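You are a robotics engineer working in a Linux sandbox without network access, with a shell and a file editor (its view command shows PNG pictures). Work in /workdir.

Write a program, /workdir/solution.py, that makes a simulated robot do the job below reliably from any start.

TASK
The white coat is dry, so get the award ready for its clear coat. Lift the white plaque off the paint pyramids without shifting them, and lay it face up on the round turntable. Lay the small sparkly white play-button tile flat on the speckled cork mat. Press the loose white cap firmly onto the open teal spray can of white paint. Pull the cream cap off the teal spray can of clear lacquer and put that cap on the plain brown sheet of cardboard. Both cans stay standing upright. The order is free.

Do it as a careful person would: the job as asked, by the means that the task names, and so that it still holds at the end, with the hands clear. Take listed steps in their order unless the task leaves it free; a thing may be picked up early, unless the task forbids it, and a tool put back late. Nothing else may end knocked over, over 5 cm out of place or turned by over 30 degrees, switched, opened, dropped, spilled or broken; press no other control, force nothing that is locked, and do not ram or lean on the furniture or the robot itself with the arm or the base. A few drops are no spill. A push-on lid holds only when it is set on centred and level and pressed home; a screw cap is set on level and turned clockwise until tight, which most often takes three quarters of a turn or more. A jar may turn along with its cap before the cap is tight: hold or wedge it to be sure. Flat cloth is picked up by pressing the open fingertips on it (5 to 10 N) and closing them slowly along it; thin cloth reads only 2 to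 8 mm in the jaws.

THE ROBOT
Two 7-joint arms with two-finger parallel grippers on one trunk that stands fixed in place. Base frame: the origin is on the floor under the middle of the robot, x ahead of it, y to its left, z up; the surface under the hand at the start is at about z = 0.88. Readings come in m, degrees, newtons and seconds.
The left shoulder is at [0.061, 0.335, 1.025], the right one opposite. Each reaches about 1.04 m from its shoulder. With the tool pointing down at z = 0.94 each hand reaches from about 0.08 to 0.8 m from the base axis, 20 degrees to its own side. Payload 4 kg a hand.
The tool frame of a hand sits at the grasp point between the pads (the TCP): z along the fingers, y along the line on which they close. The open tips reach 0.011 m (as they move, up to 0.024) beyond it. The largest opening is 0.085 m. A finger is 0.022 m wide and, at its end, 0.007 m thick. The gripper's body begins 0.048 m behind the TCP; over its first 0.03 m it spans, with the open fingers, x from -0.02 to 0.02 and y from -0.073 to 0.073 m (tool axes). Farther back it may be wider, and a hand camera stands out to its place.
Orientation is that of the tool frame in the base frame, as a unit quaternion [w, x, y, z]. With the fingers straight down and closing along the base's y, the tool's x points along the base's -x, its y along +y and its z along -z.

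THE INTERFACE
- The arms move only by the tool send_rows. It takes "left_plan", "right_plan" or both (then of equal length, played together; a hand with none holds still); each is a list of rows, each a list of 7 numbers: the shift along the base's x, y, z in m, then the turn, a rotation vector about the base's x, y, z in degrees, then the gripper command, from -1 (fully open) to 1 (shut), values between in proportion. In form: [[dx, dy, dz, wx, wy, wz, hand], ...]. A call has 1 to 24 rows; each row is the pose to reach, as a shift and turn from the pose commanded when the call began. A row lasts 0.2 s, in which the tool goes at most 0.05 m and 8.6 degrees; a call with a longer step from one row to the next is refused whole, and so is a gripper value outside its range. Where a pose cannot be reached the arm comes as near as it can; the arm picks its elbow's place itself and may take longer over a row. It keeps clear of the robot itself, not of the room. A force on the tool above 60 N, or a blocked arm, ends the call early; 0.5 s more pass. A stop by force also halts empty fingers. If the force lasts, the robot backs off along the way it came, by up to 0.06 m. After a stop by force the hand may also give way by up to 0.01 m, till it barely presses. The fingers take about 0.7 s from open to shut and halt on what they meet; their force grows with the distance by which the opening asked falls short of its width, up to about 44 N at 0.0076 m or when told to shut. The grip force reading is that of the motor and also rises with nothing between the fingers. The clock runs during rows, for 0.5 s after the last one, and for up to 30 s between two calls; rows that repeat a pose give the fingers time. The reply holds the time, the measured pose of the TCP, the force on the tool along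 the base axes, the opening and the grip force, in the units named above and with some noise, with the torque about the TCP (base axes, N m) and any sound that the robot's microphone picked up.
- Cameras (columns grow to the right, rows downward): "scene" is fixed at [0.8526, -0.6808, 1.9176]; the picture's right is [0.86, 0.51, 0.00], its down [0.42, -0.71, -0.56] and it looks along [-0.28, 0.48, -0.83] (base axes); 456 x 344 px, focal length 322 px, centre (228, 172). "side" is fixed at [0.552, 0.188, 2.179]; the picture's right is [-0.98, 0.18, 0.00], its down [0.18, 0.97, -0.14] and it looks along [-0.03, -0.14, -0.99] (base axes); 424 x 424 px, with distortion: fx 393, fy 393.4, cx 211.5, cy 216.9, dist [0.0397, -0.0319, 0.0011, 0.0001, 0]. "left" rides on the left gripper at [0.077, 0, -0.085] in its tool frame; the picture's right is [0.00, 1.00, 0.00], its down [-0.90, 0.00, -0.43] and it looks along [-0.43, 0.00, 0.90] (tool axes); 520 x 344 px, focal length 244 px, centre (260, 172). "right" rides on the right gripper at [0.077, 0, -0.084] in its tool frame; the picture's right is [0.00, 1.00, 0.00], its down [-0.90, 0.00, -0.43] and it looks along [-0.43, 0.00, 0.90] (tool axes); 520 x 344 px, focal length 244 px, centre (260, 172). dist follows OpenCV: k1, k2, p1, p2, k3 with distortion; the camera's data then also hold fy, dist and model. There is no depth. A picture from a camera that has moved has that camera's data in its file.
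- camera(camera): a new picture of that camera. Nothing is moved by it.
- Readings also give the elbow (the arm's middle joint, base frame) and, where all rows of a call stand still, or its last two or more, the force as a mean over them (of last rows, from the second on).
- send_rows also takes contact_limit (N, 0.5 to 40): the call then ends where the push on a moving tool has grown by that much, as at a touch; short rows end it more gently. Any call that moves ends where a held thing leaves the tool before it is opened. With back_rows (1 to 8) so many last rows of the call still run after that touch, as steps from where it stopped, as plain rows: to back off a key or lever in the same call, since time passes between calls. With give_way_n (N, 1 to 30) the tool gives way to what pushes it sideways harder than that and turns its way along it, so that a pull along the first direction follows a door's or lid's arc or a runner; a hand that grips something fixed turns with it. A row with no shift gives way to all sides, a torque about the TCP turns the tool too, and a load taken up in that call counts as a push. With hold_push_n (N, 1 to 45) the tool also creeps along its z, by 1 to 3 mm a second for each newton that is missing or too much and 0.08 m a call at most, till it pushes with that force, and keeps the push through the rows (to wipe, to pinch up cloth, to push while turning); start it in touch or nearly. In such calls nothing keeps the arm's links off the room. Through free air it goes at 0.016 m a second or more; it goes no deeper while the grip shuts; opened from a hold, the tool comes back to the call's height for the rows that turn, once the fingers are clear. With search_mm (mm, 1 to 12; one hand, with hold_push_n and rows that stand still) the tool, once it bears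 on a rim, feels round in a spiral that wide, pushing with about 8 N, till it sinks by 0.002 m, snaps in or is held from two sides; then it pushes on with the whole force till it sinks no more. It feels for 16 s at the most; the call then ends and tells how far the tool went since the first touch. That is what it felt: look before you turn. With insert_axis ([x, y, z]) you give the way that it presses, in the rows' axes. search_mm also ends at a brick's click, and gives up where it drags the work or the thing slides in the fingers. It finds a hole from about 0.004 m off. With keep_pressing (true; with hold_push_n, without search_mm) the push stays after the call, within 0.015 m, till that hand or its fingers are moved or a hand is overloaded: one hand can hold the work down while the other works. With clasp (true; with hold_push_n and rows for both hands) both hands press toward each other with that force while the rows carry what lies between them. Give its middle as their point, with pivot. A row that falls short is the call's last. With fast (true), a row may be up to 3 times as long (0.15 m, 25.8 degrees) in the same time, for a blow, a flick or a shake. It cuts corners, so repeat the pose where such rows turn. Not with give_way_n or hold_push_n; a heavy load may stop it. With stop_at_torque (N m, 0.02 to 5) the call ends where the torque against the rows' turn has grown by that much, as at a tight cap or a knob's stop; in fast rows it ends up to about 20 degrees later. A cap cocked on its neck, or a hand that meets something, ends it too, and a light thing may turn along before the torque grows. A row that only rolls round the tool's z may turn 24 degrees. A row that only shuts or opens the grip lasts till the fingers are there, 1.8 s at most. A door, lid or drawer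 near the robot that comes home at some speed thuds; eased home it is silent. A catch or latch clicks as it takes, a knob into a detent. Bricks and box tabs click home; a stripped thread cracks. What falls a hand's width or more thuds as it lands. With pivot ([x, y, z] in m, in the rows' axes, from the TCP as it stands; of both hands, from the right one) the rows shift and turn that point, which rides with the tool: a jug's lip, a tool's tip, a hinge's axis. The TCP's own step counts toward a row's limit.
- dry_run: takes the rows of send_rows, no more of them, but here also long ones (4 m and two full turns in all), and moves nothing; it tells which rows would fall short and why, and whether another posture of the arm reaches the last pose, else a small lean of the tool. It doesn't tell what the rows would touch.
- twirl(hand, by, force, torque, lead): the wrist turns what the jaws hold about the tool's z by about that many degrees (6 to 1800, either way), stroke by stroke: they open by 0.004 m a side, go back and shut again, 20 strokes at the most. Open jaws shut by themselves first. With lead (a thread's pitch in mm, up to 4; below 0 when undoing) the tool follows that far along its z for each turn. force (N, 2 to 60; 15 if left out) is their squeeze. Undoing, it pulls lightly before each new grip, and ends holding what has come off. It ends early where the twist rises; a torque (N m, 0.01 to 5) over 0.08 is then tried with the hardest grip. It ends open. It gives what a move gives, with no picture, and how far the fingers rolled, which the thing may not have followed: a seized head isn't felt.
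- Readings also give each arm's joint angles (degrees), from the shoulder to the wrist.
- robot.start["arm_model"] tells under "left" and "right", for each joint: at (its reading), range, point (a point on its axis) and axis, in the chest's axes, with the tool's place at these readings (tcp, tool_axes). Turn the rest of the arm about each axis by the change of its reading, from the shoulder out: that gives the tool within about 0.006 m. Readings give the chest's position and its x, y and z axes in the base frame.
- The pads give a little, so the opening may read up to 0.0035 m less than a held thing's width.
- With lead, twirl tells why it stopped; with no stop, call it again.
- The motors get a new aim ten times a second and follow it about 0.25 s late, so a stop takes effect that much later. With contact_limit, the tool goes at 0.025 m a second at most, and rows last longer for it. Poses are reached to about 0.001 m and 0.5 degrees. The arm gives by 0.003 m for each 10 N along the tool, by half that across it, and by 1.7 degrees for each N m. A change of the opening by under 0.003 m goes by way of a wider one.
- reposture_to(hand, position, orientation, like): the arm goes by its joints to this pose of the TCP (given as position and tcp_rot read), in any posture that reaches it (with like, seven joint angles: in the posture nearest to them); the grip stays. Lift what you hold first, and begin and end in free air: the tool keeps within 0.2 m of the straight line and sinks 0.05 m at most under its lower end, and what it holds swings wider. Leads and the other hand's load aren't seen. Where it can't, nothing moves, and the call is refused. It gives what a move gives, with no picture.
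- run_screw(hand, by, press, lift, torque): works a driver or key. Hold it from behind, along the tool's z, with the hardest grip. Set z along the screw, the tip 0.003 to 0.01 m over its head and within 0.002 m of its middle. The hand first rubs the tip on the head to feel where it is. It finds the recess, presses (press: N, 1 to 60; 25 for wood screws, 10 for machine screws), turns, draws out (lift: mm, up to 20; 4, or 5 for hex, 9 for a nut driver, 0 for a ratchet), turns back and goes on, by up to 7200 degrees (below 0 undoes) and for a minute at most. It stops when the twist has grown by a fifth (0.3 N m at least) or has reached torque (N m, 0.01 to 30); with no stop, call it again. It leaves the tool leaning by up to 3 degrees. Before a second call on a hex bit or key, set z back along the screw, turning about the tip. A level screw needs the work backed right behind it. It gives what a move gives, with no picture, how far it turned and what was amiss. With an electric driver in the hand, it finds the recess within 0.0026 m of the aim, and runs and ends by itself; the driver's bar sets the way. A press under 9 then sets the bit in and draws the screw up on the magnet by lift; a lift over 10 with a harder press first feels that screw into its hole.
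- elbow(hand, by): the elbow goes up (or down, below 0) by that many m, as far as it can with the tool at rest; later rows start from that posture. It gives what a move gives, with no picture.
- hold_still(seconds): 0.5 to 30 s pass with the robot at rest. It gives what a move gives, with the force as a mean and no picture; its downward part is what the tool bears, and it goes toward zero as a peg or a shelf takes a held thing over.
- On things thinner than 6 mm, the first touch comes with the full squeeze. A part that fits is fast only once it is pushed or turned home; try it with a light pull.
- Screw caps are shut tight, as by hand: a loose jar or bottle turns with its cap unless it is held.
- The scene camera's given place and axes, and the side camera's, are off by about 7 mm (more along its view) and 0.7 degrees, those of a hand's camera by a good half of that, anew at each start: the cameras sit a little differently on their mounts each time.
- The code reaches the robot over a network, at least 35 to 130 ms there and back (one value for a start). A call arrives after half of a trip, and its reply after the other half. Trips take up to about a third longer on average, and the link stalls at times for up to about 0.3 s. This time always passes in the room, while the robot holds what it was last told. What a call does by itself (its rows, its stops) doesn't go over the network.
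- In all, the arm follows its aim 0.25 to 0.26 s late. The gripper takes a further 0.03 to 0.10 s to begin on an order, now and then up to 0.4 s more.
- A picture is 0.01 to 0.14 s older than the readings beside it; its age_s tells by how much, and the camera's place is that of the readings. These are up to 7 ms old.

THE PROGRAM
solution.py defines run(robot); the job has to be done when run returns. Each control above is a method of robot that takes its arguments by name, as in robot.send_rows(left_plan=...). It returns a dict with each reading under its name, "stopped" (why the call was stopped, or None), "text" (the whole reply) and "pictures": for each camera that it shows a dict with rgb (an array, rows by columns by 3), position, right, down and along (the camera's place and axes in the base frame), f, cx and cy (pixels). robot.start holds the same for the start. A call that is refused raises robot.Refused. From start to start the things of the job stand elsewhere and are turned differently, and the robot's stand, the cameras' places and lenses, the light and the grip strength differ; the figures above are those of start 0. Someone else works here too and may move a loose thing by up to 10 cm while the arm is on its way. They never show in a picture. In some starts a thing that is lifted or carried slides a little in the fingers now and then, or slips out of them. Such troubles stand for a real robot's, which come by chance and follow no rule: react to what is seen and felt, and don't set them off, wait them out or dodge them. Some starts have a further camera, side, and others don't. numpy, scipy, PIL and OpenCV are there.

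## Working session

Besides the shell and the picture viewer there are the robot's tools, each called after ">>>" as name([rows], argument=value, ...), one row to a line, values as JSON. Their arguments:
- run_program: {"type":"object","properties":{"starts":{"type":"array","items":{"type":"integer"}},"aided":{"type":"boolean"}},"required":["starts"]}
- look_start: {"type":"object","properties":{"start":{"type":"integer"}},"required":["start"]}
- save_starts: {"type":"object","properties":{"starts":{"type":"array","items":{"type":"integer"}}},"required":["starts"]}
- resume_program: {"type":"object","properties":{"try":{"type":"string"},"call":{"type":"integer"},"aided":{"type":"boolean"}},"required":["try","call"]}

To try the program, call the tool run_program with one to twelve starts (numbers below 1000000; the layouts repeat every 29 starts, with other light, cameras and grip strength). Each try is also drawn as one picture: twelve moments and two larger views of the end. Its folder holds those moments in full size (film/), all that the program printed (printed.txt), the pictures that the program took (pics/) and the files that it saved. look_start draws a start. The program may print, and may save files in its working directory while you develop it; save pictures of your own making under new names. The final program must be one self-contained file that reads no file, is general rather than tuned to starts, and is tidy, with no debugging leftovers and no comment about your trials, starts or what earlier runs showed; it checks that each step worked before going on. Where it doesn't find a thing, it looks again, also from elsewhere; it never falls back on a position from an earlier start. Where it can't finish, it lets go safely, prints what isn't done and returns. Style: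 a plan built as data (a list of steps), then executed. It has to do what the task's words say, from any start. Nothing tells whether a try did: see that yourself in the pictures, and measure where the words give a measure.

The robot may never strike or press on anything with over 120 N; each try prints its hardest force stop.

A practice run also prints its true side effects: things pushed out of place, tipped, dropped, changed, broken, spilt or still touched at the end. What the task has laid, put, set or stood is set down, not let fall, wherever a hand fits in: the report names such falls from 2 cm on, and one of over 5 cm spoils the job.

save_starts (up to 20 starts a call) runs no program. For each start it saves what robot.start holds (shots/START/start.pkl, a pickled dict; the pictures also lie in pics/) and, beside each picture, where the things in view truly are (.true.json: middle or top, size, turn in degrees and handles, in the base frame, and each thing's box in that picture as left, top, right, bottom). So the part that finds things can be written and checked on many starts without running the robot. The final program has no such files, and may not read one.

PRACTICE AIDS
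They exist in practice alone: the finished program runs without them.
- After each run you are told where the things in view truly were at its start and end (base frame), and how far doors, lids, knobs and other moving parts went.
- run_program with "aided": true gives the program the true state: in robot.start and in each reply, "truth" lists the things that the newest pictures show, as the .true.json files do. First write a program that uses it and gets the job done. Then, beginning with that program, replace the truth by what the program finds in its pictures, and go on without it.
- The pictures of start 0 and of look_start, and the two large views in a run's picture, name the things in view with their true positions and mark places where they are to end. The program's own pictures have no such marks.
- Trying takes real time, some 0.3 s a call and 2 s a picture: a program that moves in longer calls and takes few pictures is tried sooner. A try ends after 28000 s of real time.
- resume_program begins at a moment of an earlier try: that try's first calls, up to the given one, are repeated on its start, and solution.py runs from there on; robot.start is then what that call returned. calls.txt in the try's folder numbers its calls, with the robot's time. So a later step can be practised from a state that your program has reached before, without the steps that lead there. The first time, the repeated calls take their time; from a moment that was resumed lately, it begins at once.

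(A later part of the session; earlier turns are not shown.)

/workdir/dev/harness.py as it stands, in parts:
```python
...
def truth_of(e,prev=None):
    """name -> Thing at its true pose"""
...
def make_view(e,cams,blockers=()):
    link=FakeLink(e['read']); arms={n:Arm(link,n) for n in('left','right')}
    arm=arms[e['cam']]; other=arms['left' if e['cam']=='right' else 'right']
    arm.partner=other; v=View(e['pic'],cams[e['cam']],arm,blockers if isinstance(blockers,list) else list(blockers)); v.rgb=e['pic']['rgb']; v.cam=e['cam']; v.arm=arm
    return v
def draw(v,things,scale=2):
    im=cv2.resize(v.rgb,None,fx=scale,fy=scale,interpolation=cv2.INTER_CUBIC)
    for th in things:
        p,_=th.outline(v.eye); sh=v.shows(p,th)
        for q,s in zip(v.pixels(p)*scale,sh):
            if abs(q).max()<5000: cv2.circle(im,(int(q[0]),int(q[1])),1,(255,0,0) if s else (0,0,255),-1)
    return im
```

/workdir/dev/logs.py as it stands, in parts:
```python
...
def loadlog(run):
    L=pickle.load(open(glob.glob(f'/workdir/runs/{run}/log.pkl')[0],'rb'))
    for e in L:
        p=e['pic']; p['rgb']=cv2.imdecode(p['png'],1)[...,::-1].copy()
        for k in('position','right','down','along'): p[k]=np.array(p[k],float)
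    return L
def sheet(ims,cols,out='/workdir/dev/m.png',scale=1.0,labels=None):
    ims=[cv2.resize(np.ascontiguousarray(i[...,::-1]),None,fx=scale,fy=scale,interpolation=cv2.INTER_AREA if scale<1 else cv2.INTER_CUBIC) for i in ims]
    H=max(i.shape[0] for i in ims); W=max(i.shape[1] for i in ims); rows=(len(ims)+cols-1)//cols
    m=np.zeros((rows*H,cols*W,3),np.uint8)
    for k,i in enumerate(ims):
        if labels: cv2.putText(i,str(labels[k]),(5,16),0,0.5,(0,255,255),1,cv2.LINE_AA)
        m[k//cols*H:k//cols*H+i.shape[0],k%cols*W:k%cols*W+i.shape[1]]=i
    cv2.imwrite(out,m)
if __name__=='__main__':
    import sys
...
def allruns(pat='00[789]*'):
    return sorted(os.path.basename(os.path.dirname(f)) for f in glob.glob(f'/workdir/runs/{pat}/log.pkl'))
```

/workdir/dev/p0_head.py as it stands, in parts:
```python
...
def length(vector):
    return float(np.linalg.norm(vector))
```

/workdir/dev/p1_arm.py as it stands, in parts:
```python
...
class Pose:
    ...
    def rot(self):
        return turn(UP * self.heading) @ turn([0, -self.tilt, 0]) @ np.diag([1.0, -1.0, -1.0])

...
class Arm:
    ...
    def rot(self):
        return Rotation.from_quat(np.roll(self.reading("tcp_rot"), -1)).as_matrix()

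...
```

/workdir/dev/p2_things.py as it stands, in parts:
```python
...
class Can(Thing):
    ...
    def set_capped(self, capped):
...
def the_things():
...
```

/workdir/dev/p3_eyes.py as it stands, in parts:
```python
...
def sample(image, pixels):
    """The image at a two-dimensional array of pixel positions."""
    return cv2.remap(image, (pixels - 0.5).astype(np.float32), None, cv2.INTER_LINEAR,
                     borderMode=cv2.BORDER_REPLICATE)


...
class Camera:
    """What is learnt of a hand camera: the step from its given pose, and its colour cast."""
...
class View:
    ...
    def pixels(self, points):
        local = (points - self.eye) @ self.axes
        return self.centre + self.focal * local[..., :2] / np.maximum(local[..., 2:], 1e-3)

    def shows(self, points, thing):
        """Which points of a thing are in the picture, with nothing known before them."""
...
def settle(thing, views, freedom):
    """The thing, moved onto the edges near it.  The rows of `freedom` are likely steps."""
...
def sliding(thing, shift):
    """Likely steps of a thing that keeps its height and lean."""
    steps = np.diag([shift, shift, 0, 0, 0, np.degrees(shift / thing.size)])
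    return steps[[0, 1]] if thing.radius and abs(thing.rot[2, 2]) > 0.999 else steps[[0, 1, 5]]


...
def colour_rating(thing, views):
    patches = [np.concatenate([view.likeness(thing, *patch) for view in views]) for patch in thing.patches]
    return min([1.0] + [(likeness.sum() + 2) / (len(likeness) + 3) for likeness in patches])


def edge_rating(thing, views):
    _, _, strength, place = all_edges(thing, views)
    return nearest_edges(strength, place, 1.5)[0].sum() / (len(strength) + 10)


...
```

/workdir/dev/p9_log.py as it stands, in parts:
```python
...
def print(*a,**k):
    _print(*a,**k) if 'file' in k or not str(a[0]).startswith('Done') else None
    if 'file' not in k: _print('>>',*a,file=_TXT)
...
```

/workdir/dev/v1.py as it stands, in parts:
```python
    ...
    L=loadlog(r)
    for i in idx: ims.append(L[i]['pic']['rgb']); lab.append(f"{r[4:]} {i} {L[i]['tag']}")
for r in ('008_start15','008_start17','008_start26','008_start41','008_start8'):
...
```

```bash
cd /workdir/runs; n=$(grep -n "lay_cap" 009_start15/trace.txt | head -1 | cut -d: -f1); sed -n "$((n-4)),$((n+42))p" 009_start15/trace.txt | cut -c1-210; echo; n=$(grep -n "put_back" 009_start26/trace.txt | head -1 | cut -d: -f1); sed -n "$((n)),$((n+26))p" 009_start26/trace.txt | cut -c1-200; grep cpu 009_*/trace.txt
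```

```text
 202.8 L go<let_go<pull_cap_off n3 p[0.7252, -0.2901, 0.9765] h-43 t78 F[0.9, 0.2, 0.1] op0.0851 J[64, 67, 48, 70, 19, -32, -59]  
 203.8 L go<let_go<pull_cap_off n2 p[0.6827, -0.2501, 0.9891] h-43 t78 F[1.0, -0.1, -0.3] op0.0851 J[69, 61, 50, 85, 17, -40, -55]  
 208.8 L go<travel<park n20 p[0.4024, 0.3405, 1.2106] h16 t36 F[0.0, -0.6, 0.1] op0.0851 J[84, -30, 31, 103, 49, 88, -65]  
 211.3 L go<travel<park n6 p[0.3009, 0.5995, 1.2113] h45 t15 F[0.1, -1.0, -0.4] op0.0851 J[62, -34, 55, 82, 41, 103, -40]  
 216.9 R go<travel<carry<lay<lay_cap n20 p[0.6269, -0.4233, 0.9494] h-30 t30 F[0.3, -0.2, -0.2] op0.0629 J[-19, 27, -24, 100, 47, 35, -64]  
 219.9 R go<travel<carry<lay<lay_cap n14 p[0.4629, -0.6839, 0.955] h-32 t30 F[-2.5, -2.0, -0.8] op0.0001 J[-75, 25, -42, 109, 32, 23, -17]  stopped in row 13 (right hand): the held thing left the tool; the comm
>> Trouble: the cream cap has slipped from the fingers.
 221.1 R go<empty_hand n3 p[0.4416, -0.6635, 1.0092] h-32 t31 F[0.2, 0.7, 0.3] op0.0001 J[-87, 18, -53, 108, 22, 30, -8]  
 222.9 R set_opening<empty_hand n2 p[0.4417, -0.6636, 1.0089] h-32 t31 F[-0.6, -0.4, 0.3] op0.0854 J[-87, 18, -53, 108, 22, 30, -8]  
 226.8 R go<travel<overlook<find<lay_cap n12 p[0.58, -0.3626, 1.1723] h-49 t16 F[-0.2, 0.0, -0.6] op0.0854 J[-22, 28, -52, 56, 37, 97, -66]  
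#38 camera right find<lay_cap cream cap [cardboard [0.43, -0.737, 0.881]->[0.408, -0.765, 0.881] yaw -46.0 tilt 0] [cream cap [0.753, -0.318, 1.129]->[0.532, -0.645, 0.905] yaw -106.0 tilt 0]
 230.7 R go<travel<overlook<find<lay_cap n8 p[0.4413, -0.39, 1.1108] h-8 t40 F[-0.2, -0.1, -0.5] op0.0854 J[-40, -17, -20, 120, -21, 37, 23]  
#39 camera right find<lay_cap cream cap
 233.2 R go<travel<overlook<find<lay_cap n8 p[0.5652, -0.4595, 1.1716] h32 t15 F[0.6, 0.4, 1.2] op0.0854 J[-30, 23, -16, 56, -4, 90, 47]  
#40 camera right find<lay_cap cream cap
   = search OK [0.48 0.42 0.26] need 0.35 moved 244.7 cream cap mid [0.5311, -0.6456, 0.9054] yaw 0 lean 0.0 err -0.9,-0.6,0.4 truetilt 0
 252.3 R go<travel<approach<take<lay_cap n14 p[0.5121, -0.6277, 1.0114] h-33 t16 F[0.1, -0.4, 0.9] op0.0854 J[-34, 22, -1, 87, 0, 54, 0]  
#41 camera right look<look<approach<take<lay_cap cream cap
   = look OK [0.52] need 0.28 moved 0.5 cream cap mid [0.5313, -0.646, 0.9054] yaw 0 lean 0.0 err -0.7,-1.0,0.4 truetilt 0
 257.9 R go<approach<take<lay_cap n1 p[0.5223, -0.6341, 0.9726] h-33 t16 F[0.0, 0.3, -0.1] op0.0854 J[-34, 25, -1, 89, 0, 48, 0]  
#42 camera right look<look<approach<take<lay_cap cream cap
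   = look OK [0.55] need 0.28 moved 0.9 cream cap mid [0.5311, -0.6452, 0.9054] yaw 0 lean 0.0 err -0.9,-0.2,0.4 truetilt 0
 263.0 R go<take<lay_cap n1 p[0.5246, -0.6351, 0.9578] h-33 t16 F[0.1, -0.3, -0.8] op0.0854 J[-34, 26, -1, 90, 0, 46, 0]  
 265.4 R feel<take<lay_cap n9 p[0.5351, -0.6418, 0.9146] h-33 t16 F[0.6, 0.1, -0.3] op0.0854 J[-34, 31, -1, 92, 0, 40, 0]  
 266.1 R go<trim<take<lay_cap n1 p[0.5351, -0.6416, 0.9144] h-33 t16 F[0.3, -0.1, 0.5] op0.0854 J[-34, 31, -1, 92, 0, 40, 0]  
 266.9 R go<trim<take<lay_cap n1 p[0.5315, -0.6451, 0.9133] h-33 t16 F[0.3, 1.0, 0.1] op0.0854 J[-35, 31, -1, 92, 0, 39, 0]  
 268.1 R set_opening<take<lay_cap n2 p[0.5315, -0.6452, 0.9133] h-33 t16 F[-0.2, -0.2, 0.6] op0.0694 J[-35, 31, -1, 92, 0, 39, 0]  
 269.8 R set_opening<take<lay_cap n2 p[0.5314, -0.6451, 0.9135] h-33 t16 F[-0.9, 0.4, -0.3] op0.0657 J[-35, 31, -1, 92, 0, 39, 0]  
 271.2 R go<lift<lay_cap n4 p[0.531, -0.6449, 0.9435] h-33 t16 F[-0.5, -0.2, 0.2] op0.0657 J[-35, 29, -1, 90, 0, 44, 1]  
#43 camera right look_in_hand<lift<lay_cap cream cap [cream cap [0.532, -0.645, 0.905]->[0.531, -0.645, 0.934] yaw -106.0 tilt 0]
   = look_in_hand OK [0.65 0.58] need 0.28 moved 0.6 cream cap mid [0.531, -0.6454, 0.9351] yaw 0 lean 0.1 err -0.0,-0.4,1.1 truetilt 0
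 275.1 R go<travel<carry<lay<lay_cap n8 p[0.4302, -0.7388, 0.945] h-32 t16 F[-0.8, -0.3, 0.0] op0.0657 J[-53, 27, -3, 92, -5, 44, 21]  
#44 camera right look_in_hand<carry<lay<lay_cap cream cap [cream cap [0.531, -0.645, 0.934]->[0.43, -0.739, 0.936] yaw -106.0 tilt 0]
   = look_in_hand OK [0.69 0.63] need 0.28 moved 0.8 cream cap mid [0.43, -0.739, 0.9373] yaw 1 lean 0.1 err -0.0,-0.0,1.3 truetilt 0
#45 camera right look<look<lay<lay_cap cardboard
   = look OK [0.58 0.27 0.24] need 0.40 moved 35.3 cardboard mid [0.4085, -0.7668, 0.8805] yaw -48 lean 0.0 err 0.5,-1.8,-0.5 truetilt 0
 278.8 R go<travel<carry<lay<lay_cap n2 p[0.4091, -0.7668, 0.9447] h-32 t17 F[0.1, 0.0, -0.5] op0.0657 J[-57, 28, -4, 90, -6, 46, 25]  
#46 camera right look_in_hand<carry<lay<lay_cap cream cap [cream cap [0.431, -0.739, 0.936]->[0.409, -0.767, 0.936] yaw -106.0 tilt 0]
   = look_in_hand OK [0.69 0.62] need 0.28 moved 0.2 cream cap mid [0.4091, -0.7671, 0.9368] yaw 1 lean 0.2 err 0.1,-0.1,0.8 truetilt 0
#47 camera right look<look<lay<lay_cap cardboard
   = look OK [0.52] need 0.28 moved 0.4 cardboard mid [0.4088, -0.7665, 0.8805] yaw -48 lean 0.0 err 0.8,-1.5,-0.5 truetilt 0
 281.2 R go<set_down<lay<lay_cap n1 p[0.4092, -0.7667, 0.9448] h-32 t16 F[-0.3, 0.1, 0.0] op0.0657 J[-57, 28, -4, 90, -6, 45, 25]  
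 282.0 R go<set_down<lay<lay_cap n1 p[0.409, -0.7663, 0.9274] h-32 t17 F[0.3, 0.3, 0.8] op0.0657 J[-59, 30, -6, 91, -5, 42, 25]  
 284.5 R feel<set_down<lay<lay_cap n14 p[0.409, -0.7663, 0.9148] h-32 t17 F[-0.5, -0.2, 0.2] op0.0657 J[-59, 31, -6, 92, -5, 41, 25]  stopped in row 10 (right hand): the force on the tool changed by as much as 
 285.7 R set_opening<let_go<set_down<lay<lay_cap n2 p[0.409, -0.7663, 0.9148] h-32 t17 F[-0.6, 0.9, -0.7] op0.0854 J[-59, 31, -6, 92, -5, 41, 25]  
 286.9 R go<let_go<set_down<lay<lay_cap n3 p[0.3985, -0.7599, 0.9539] h-32 t17 F[0.3, 0.7, -0.3] op0.0854 J[-59, 27, -6, 91, -5, 46, 26]  
 287.9 R go<let_go<set_down<lay<lay_cap n2 p[0.3837, -0.7505, 1.0107] h-32 t17 F[0.1, 0.8, 0.3] op0.0854 J[-60, 21, -5, 88, -5, 54, 26]  

 265.7 R go<travel<approach<take<shift_can<put_back n9 p[0.536, -0.4194, 1.1341] h-63 t50 F[0.2, 0.4, 0.1] op0.0854 J[29, 12, 13, 96, 50, 69, -97]  
#47 camera right look<look<approach<take<shift_can<put_back lacquer can
   = look FAIL [0.25] need 0.28 moved 0.0 lacquer can mid [0.5764, -0.5047, 0.983] yaw -0 lean 0.0 err 1.4,-0.7,13.0 truetilt 0
 268.2 R go<travel<overlook<find<look<approach n5 p[0.538, -0.4389, 1.1695] h-58 t15 F[0.1, -0.4, -0.4] op0.0854 J[4, 17, 15, 65, 6, 87, -48]  
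#48 camera right find<look<approach<take<shift_can<put_back lacquer can
 270.8 R go<travel<overlook<find<look<approach n8 p[0.3929, -0.4417, 1.1105] h-18 t40 F[-0.9, 0.6, 0.8] op0.0854 J[8, -23, 16, 124, 20, 39, -21]  
#49 camera right find<look<approach<take<shift_can<put_back lacquer can
 274.0 R go<travel<overlook<find<look<approach n8 p[0.5055, -0.5303, 1.1699] h22 t15 F[1.2, -0.6, 0.8] op0.0854 J[105, -30, 104, 66, 22, 90, 29]  
#50 camera right find<look<approach<take<shift_can<put_back lacquer can
   = search OK [0.58 0.07 0.07] need 0.35 moved 1.3 lacquer can mid [0.5751, -0.505, 0.983] yaw -0 lean 0.0 err 0.1,-1.0,13.0 truetilt 0
 280.0 R go<travel<approach<take<shift_can<put_back n13 p[0.5324, -0.4179, 1.1358] h-63 t50 F[-0.6, -0.3, -0.6] op0.0854 J[56, 14, 48, 97, 41, 62, -90]  
#51 camera right look<look<approach<take<shift_can<put_back lacquer can
   = look FAIL [0.24] need 0.28 moved 0.0 lacquer can mid [0.5751, -0.505, 0.983] yaw -0 lean 0.0 err 0.1,-1.0,13.0 truetilt 0
 282.5 R go<travel<overlook<find<look<approach n5 p[0.5369, -0.4377, 1.1712] h-58 t15 F[0.5, -0.3, -0.5] op0.0854 J[21, 19, 42, 66, -3, 87, -40]  
#52 camera right find<look<approach<take<shift_can<put_back lacquer can
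 285.0 R go<travel<overlook<find<look<approach n8 p[0.3928, -0.4437, 1.1123] h-18 t40 F[-0.2, -0.2, -0.8] op0.0854 J[36, -29, 29, 124, 39, 48, -42]  
#53 camera right find<look<approach<take<shift_can<put_back lacquer can
 287.5 R go<travel<overlook<find<look<approach n8 p[0.5052, -0.5347, 1.1701] h22 t15 F[0.3, -0.1, -0.5] op0.0854 J[104, -38, 87, 66, 36, 96, 19]  
#54 camera right find<look<approach<take<shift_can<put_back lacquer can
   = search OK [0.60 0.06 0.05] need 0.35 moved 0.1 lacquer can mid [0.5751, -0.5051, 0.983] yaw -0 lean 0.0 err 0.1,-1.1,13.0 truetilt 0
 292.9 R go<travel<approach<take<shift_can<put_back n13 p[0.5336, -0.4161, 1.1334] h-63 t50 F[-0.2, 0.3, 0.4] op0.0854 J[61, 16, 55, 98, 39, 60, -88]  
#55 camera right look<look<approach<take<shift_can<put_back lacquer can
   = look FAIL [0.24] need 0.28 moved 0.0 lacquer can mid [0.5751, -0.5051, 0.983] yaw -0 lean 0.0 err 0.1,-1.1,13.0 truetilt 0
 295.5 R go<travel<overlook<find<look<approach n5 p[0.5351, -0.4385, 1.1711] h-58 t15 F[-0.2, 0.7, -0.5] op0.0854 J[24, 19, 46, 66, -4, 87, -39]  
#56 camera right find<look<approach<take<shift_can<put_back lacquer can
 298.1 R go<travel<overlook<find<look<approach n8 p[0.3909, -0.4464, 1.1095] h-18 t40 F[-0.2, 0.5, 0.5] op0.0854 J[40, -30, 31, 125, 43, 50, -45]  
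#57 camera right find<look<approach<take<shift_can<put_back lacquer can
009_start0/trace.txt:cpu 89.771664531
009_start15/trace.txt:cpu 173.936462426
009_start17/trace.txt:cpu 104.296624764
009_start26/trace.txt:cpu 175.68730454
009_start3/trace.txt:cpu 79.38392751
009_start41/trace.txt:cpu 79.676270653
009_start8/trace.txt:cpu 134.691193352
009_start9/trace.txt:cpu 91.939998373
```

```bash
cd /workdir/runs; n=$(grep -n "let_go<set_down<lay<lay_cap" 009_start15/trace.txt | tail -1 | cut -d: -f1); sed -n "$((n)),\$p" 009_start15/trace.txt | grep -E "^#|=" | head -20 | cut -c1-190; grep -h "   = " 009_*/trace.txt | grep -v "survey\|in_hand" | awk '{gsub(/[\[\]]/,"",$4); n=$0; sub(/.*moved [0-9.]+ /,"",n); sub(/ mid.*/,"",n); if ($4<0.42) print n,$2,$3,$4}' | sort | uniq -c; cd ../dev; cat > show.py <<'E'
exec(open('/workdir/dev/harness.py').read())
import sys
def belief_view(e):
    TH=the_things()
    for n,(f,r,found,fallen,capped) in e['belief'].items():
        t=TH[n]; t.foot,t.rot,t.found,t.fallen=f,r,found,fallen
        if capped is not None: t.set_capped(capped)
    v=make_view(e,{h:Camera(*c) for h,c in e['cams'].items()}); v.things=TH.values(); return v,TH
if __name__=='__main__':
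    ims=[];lab=[]
    for a in sys.argv[2:]:
        r,idx=a.split(':'); L=loadlog(r)
        for i in eval('['+idx+']'):
            v,TH=belief_view(L[i]); t=TH.get(L[i]['tag'])
            if t is not None:
                g=settle(t,[v],sliding(t,0.003)); lab.append(f"{r[4:]} {i} {t.name} e{edge_rating(g,[v]):.2f} c{colour_rating(g,[v]):.2f}")
                for sp,col in g.patches:
                    P=g.foot+sp[:,0]@g.rot.T; N=sp[:,1]@g.rot.T; tw=v.eye-P; sh=v.shows(P,g)&((tw*N).sum(1)>0.15*np.linalg.norm(tw,axis=1))
                    if sh.any(): print(r,i,t.name,col,sh.sum(),np.median(sample(v.colours,v.pixels(P[sh])[None])[0]-v.camera.cast,0).round(2),'cast',v.camera.cast[:2].round(2))
                ims.append(draw(v,[g],1))
            else: ims.append(v.rgb); lab.append(f"{r[4:]} {i}")
    sheet(ims,int(sys.argv[1]),labels=lab)
E
python3 show.py 3 009_start15:48,49,50,51,52,53 009_start26:47,48,49
```

```text
#48 camera right look<look<lay<lay_cap cream cap [cream cap [0.41, -0.767, 0.936]->[0.409, -0.767, 0.906] yaw -105.0 tilt 0]
   = look FAIL [0.20] need 0.28 moved 0.0 cream cap mid [0.4091, -0.7667, 0.9064] yaw 1 lean 0.0 err 0.1,0.3,0.4 truetilt 0
#49 camera right find<look<lay<lay_cap cream cap
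#50 camera right find<look<lay<lay_cap cream cap
#51 camera right find<look<lay<lay_cap cream cap
   = search FAIL [0.32 0.04 0.04] need 0.35 moved 0.0 cream cap mid [0.4091, -0.7667, 0.9064] yaw 1 lean 0.0 err 0.1,0.3,0.4 truetilt 0
#52 camera left tour<find<look<lay<lay_cap cream cap
#53 camera right tour<find<look<lay<lay_cap cream cap
#54 camera left tour<find<look<lay<lay_cap cream cap
#55 camera right tour<find<look<lay<lay_cap cream cap
#56 camera left tour<find<look<lay<lay_cap cream cap
#57 camera right tour<find<look<lay<lay_cap cream cap
#58 camera left tour<find<look<lay<lay_cap cream cap
#59 camera right tour<find<look<lay<lay_cap cream cap
   = search FAIL [0.27 0.24 0.12] need 0.35 moved 0.0 cream cap mid [0.4091, -0.7667, 0.9064] yaw 1 lean 0.0 err 0.1,0.3,0.4 truetilt 0
#60 camera left tour<find<look<lay<lay_cap cream cap
#61 camera right tour<find<look<lay<lay_cap cream cap
#62 camera left tour<find<look<lay<lay_cap cream cap
#63 camera right tour<find<look<lay<lay_cap cream cap
#64 camera left tour<find<look<lay<lay_cap cream cap
      1 cream cap look FAIL 0.20
      1 cream cap look OK 0.38
      1 cream cap look OK 0.40
      3 cream cap search FAIL 0.24
      2 cream cap search FAIL 0.25
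      4 cream cap search FAIL 0.26
      1 cream cap search FAIL 0.27
      3 cream cap search FAIL 0.31
      2 cream cap search FAIL 0.32
      2 lacquer can look FAIL 0.23
      7 lacquer can look FAIL 0.24
     15 lacquer can look FAIL 0.25
      5 lacquer can look FAIL 0.26
      1 lacquer can look FAIL 0.27
      1 lacquer can look FAIL 0.28
      1 lacquer can look OK 0.30
      1 lacquer can look OK 0.32
      1 lacquer can look OK 0.33
      1 lacquer can look OK 0.34
      1 lacquer can look OK 0.35
      1 lacquer can look OK 0.36
      1 lacquer can look OK 0.38
      3 lacquer can look OK 0.41
      1 lacquer can search OK 0.36
      1 mat look OK 0.36
      1 mat look OK 0.37
009_start15 48 cream cap (0.03, -0.16, 5.15, -5.0) 25 [-0.02 -0.07  5.2  -5.1 ] cast [-0.02 -0.  ]
009_start15 49 cream cap (0.03, -0.16, 5.15, -5.0) 25 [-0.03 -0.06  5.23 -5.05] cast [-0.02 -0.  ]
009_start15 50 cream cap (0.03, -0.16, 5.15, -5.0) 25 [-0.02 -0.07  5.27 -5.06] cast [-0.02 -0.  ]
009_start15 50 cream cap (0.03, -0.16, 5.15, -5.0) 6 [ 0.06 -0.16  4.61 -4.63] cast [-0.02 -0.  ]
009_start15 51 cream cap (0.03, -0.16, 5.15, -5.0) 25 [-0.02 -0.07  5.21 -5.07] cast [-0.02 -0.  ]
009_start26 47 lacquer can (-0.07, 0.02, 4.3, -4.15) 13 [ 0.03 -0.07  4.43 -4.08] cast [-0.01 -0.01]
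009_start26 47 lacquer can (0.03, -0.16, 5.15, -5.0) 5 [ 0.06 -0.17  5.02 -4.77] cast [-0.01 -0.01]
009_start26 49 lacquer can (-0.07, 0.02, 4.3, -4.15) 21 [-0.04 -0.02  4.4  -4.05] cast [-0.01 -0.01]
009_start26 49 lacquer can (0.03, -0.16, 5.15, -5.0) 7 [ 0.04 -0.13  5.24 -5.08] cast [-0.01 -0.01]
```

View /workdir/dev/m.png

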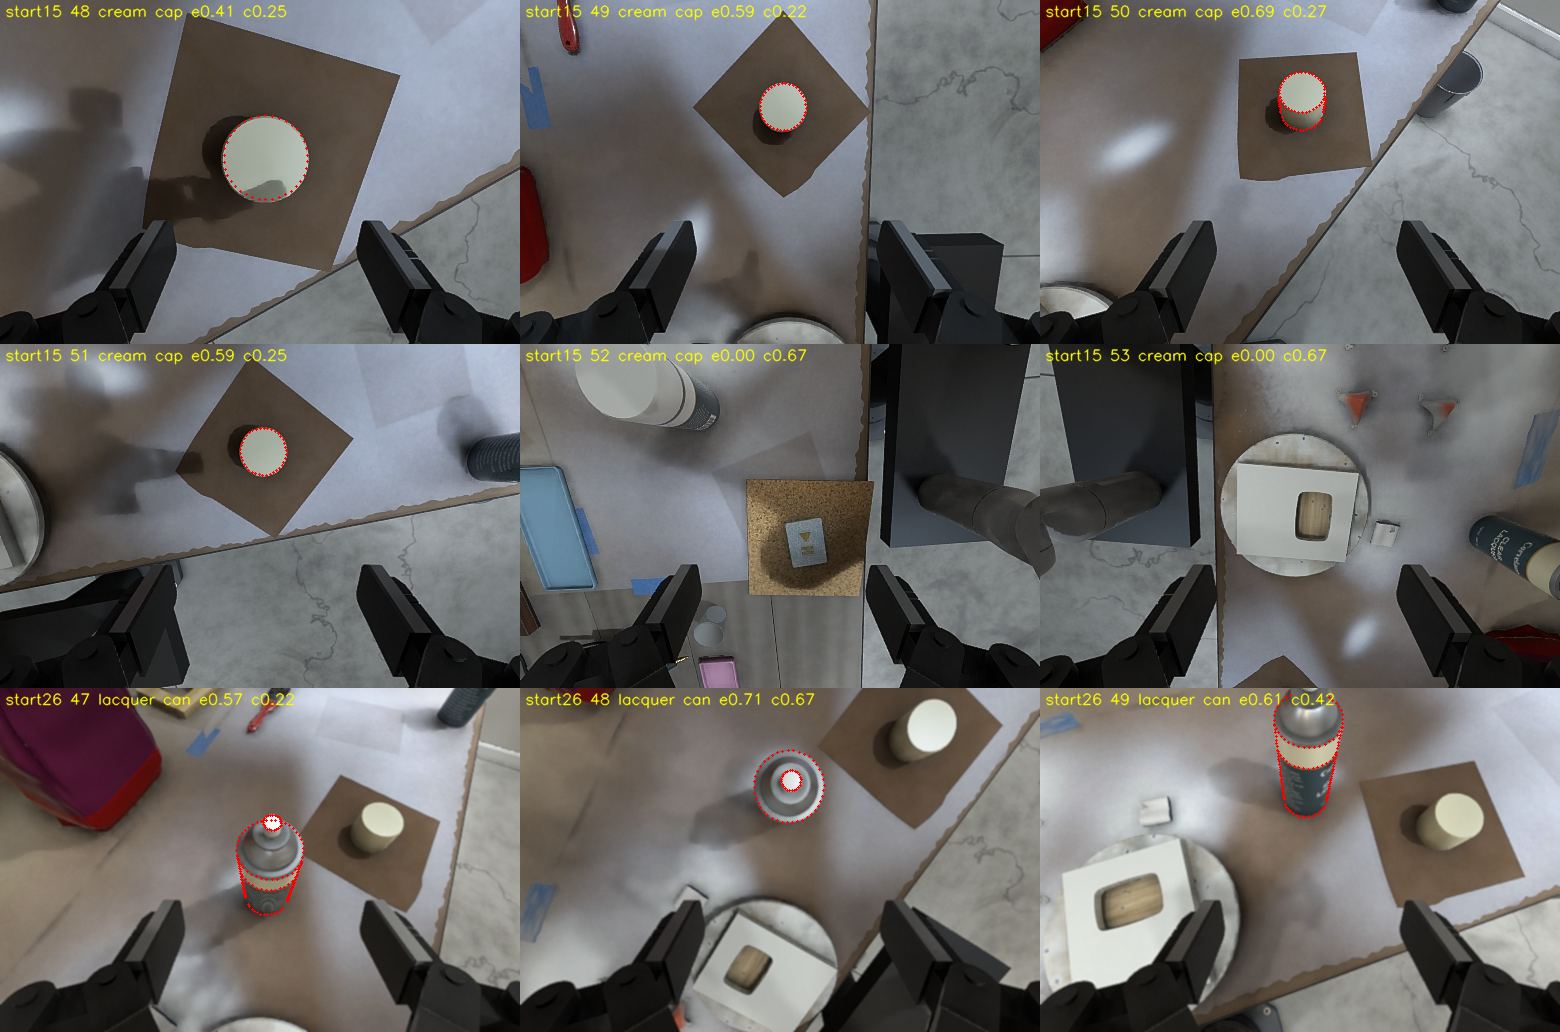

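```bash
cd /workdir/dev; export OMP_NUM_THREADS=1 OPENBLAS_NUM_THREADS=1; cat > t8.py <<'E'
from show import *
import collections
D=collections.defaultdict(list)
for r in allruns(sys.argv[1]):
    L=loadlog(r)
    for i,e in enumerate(L):
        if 'belief' not in e or (r.endswith(('15','26')) and i>62): continue
        v,TH=belief_view(e); T=truth_of(e)
        for n,t in TH.items():
            if not t.found or n not in T or length((T[n].foot-t.foot)[:2])>0.006: continue
            if 'in_hand' in e['who']: continue
            for k,(sp,col) in enumerate(t.patches):
                P=t.foot+sp[:,0]@t.rot.T; N=sp[:,1]@t.rot.T; tw=v.eye-P; cs=(tw*N).sum(1)/np.linalg.norm(tw,axis=1); c=sample(v.colours,v.pixels(P)[None])[0]-v.camera.cast
                sh=v.shows(P,t)&(cs>0.15)&(c[:,2]<5.56)
                if sh.sum()>=4: D[n,k,tuple(col[:4])].append([*np.median(c[sh],0),np.median(cs[sh])])
for k,a in sorted(D.items()):
    a=np.array(a); print(k,len(a)); print('     p3',np.percentile(a,3,0).round(2),'med',np.median(a,0).round(2),'p97',np.percentile(a,97,0).round(2), 'corr rg/bg %.2f'%np.corrcoef(a[:,0],a[:,1])[0,1])
E
python3 t8.py '009*'; python3 - <<'E'
from show import *
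ims=[]
for r,i in(('009_start15',48),('009_start15',42),('009_start3',13),('009_start3',12),('009_start0',13),('009_start17',13)):
    e=loadlog(r)[i]; v,TH=belief_view(e); t=TH[e['tag']]; g=settle(t,[v],sliding(t,0.003)); c=(v.pixels(g.middle)*4).astype(int)
    im=draw(v,[g],4); ims.append(im[max(c[1]-260,0):c[1]+260,max(c[0]-260,0):c[0]+260])
sheet(ims,3)
E
```

```text
('cardboard', 0, (0.18, -0.19, 4.5, -4.6)) 105
     p3 [ 0.14 -0.25  4.24 -4.71  0.53] med [ 0.18 -0.19  4.51 -4.58  0.83] p97 [ 0.2  -0.13  4.63 -4.37  0.96] corr rg/bg -0.94
('cream cap', 0, (0.03, -0.16, 5.15, -5.0)) 57
     p3 [-0.02 -0.18  4.56 -5.23  0.69] med [ 0.01 -0.12  5.37 -5.12  0.95] p97 [ 0.04 -0.02  5.54 -4.55  0.99] corr rg/bg -0.91
('cream cap', 1, (0.03, -0.16, 5.15, -5.0)) 27
     p3 [ 0.07 -0.24  4.32 -4.83  0.32] med [ 0.1  -0.21  4.58 -4.6   0.42] p97 [ 0.11 -0.19  5.   -4.28  0.54] corr rg/bg -0.69
('lacquer can', 0, (-0.07, 0.02, 4.3, -4.15)) 77
     p3 [-0.16 -0.07  3.95 -4.44  0.21] med [-0.08  0.01  4.27 -4.11  0.44] p97 [ 0.03  0.06  4.72 -3.55  0.63] corr rg/bg -0.80
('lacquer can', 1, (0.03, -0.16, 5.15, -5.0)) 59
     p3 [ 0.02 -0.19  4.76 -5.07  0.28] med [ 0.04 -0.16  5.03 -4.84  0.57] p97 [ 0.07 -0.12  5.29 -4.54  0.69] corr rg/bg -0.61
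('lacquer can', 2, (0.03, -0.16, 5.15, -5.0)) 27
     p3 [ 0.   -0.18  4.92 -5.2   0.75] med [ 0.02 -0.15  5.24 -5.07  0.98] p97 [ 0.04 -0.12  5.46 -4.87  0.99] corr rg/bg -0.88
('mat', 0, (0.18, -0.31, 4.9, -4.3)) 65
     p3 [ 0.16 -0.38  4.53 -4.47  0.57] med [ 0.18 -0.31  4.91 -4.21  0.83] p97 [ 0.23 -0.27  5.11 -3.7   0.96] corr rg/bg -0.65
('plaque', 0, (0.0, -0.01, 5.2, -5.0)) 89
     p3 [-0.02 -0.03  5.04 -5.2   0.6 ] med [-0.01 -0.01  5.31 -5.11  0.79] p97 [ 0.    0.    5.49 -4.95  0.99] corr rg/bg -0.89
('tile', 0, (-0.015, -0.01, 5.3, -3.75)) 85
     p3 [-0.07 -0.04  4.94 -4.23  0.71] med [-0.03 -0.    5.36 -3.51  0.9 ] p97 [-0.    0.05  5.53 -3.23  0.99] corr rg/bg -0.63
('turntable', 0, (0.09, -0.19, 5.1, -4.7)) 1
     p3 [ 0.07 -0.17  5.04 -4.79  0.74] med [ 0.07 -0.17  5.04 -4.79  0.74] p97 [ 0.07 -0.17  5.04 -4.79  0.74] corr rg/bg nan
('white can', 0, (-0.07, 0.02, 4.3, -4.15)) 37
     p3 [-0.14 -0.01  4.03 -4.48  0.18] med [-0.07  0.03  4.26 -4.19  0.44] p97 [ 0.01  0.06  4.61 -3.8   0.63] corr rg/bg -0.76
('white can', 1, (0.0, -0.01, 5.2, -5.0)) 10
     p3 [-0.   -0.02  4.8  -5.07  0.23] med [ 0.01 -0.01  5.09 -4.97  0.42] p97 [ 0.03 -0.    5.28 -4.71  0.59] corr rg/bg -0.44
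('white can', 2, (0.0, -0.01, 5.2, -5.0)) 18
     p3 [-0.02 -0.02  5.15 -5.17  0.86] med [-0.01 -0.01  5.3  -5.1   0.95] p97 [ 0.    0.01  5.39 -5.02  0.99] corr rg/bg -0.71
('white cap', 0, (0.0, -0.01, 5.2, -5.0)) 28
     p3 [-0.02 -0.03  4.6  -5.16  0.76] med [-0.   -0.01  5.19 -5.06  0.95] p97 [ 0.01 -0.    5.37 -4.66  0.99] corr rg/bg -0.91
('white cap', 1, (0.0, -0.01, 5.2, -5.0)) 4
     p3 [ 0.01 -0.03  4.68 -4.99  0.24] med [ 0.02 -0.03  4.77 -4.83  0.26] p97 [ 0.02 -0.02  4.89 -4.68  0.27] corr rg/bg -0.90
numpy/lib/_function_base_impl.py:3057: RuntimeWarning: Degrees of freedom <= 0 for slice
  c = cov(x, y, rowvar, dtype=dtype)
numpy/lib/_function_base_impl.py:2914: RuntimeWarning: divide by zero encountered in divide
  c *= np.true_divide(1, fact)
numpy/lib/_function_base_impl.py:2914: RuntimeWarning: invalid value encountered in multiply
  c *= np.true_divide(1, fact)
```

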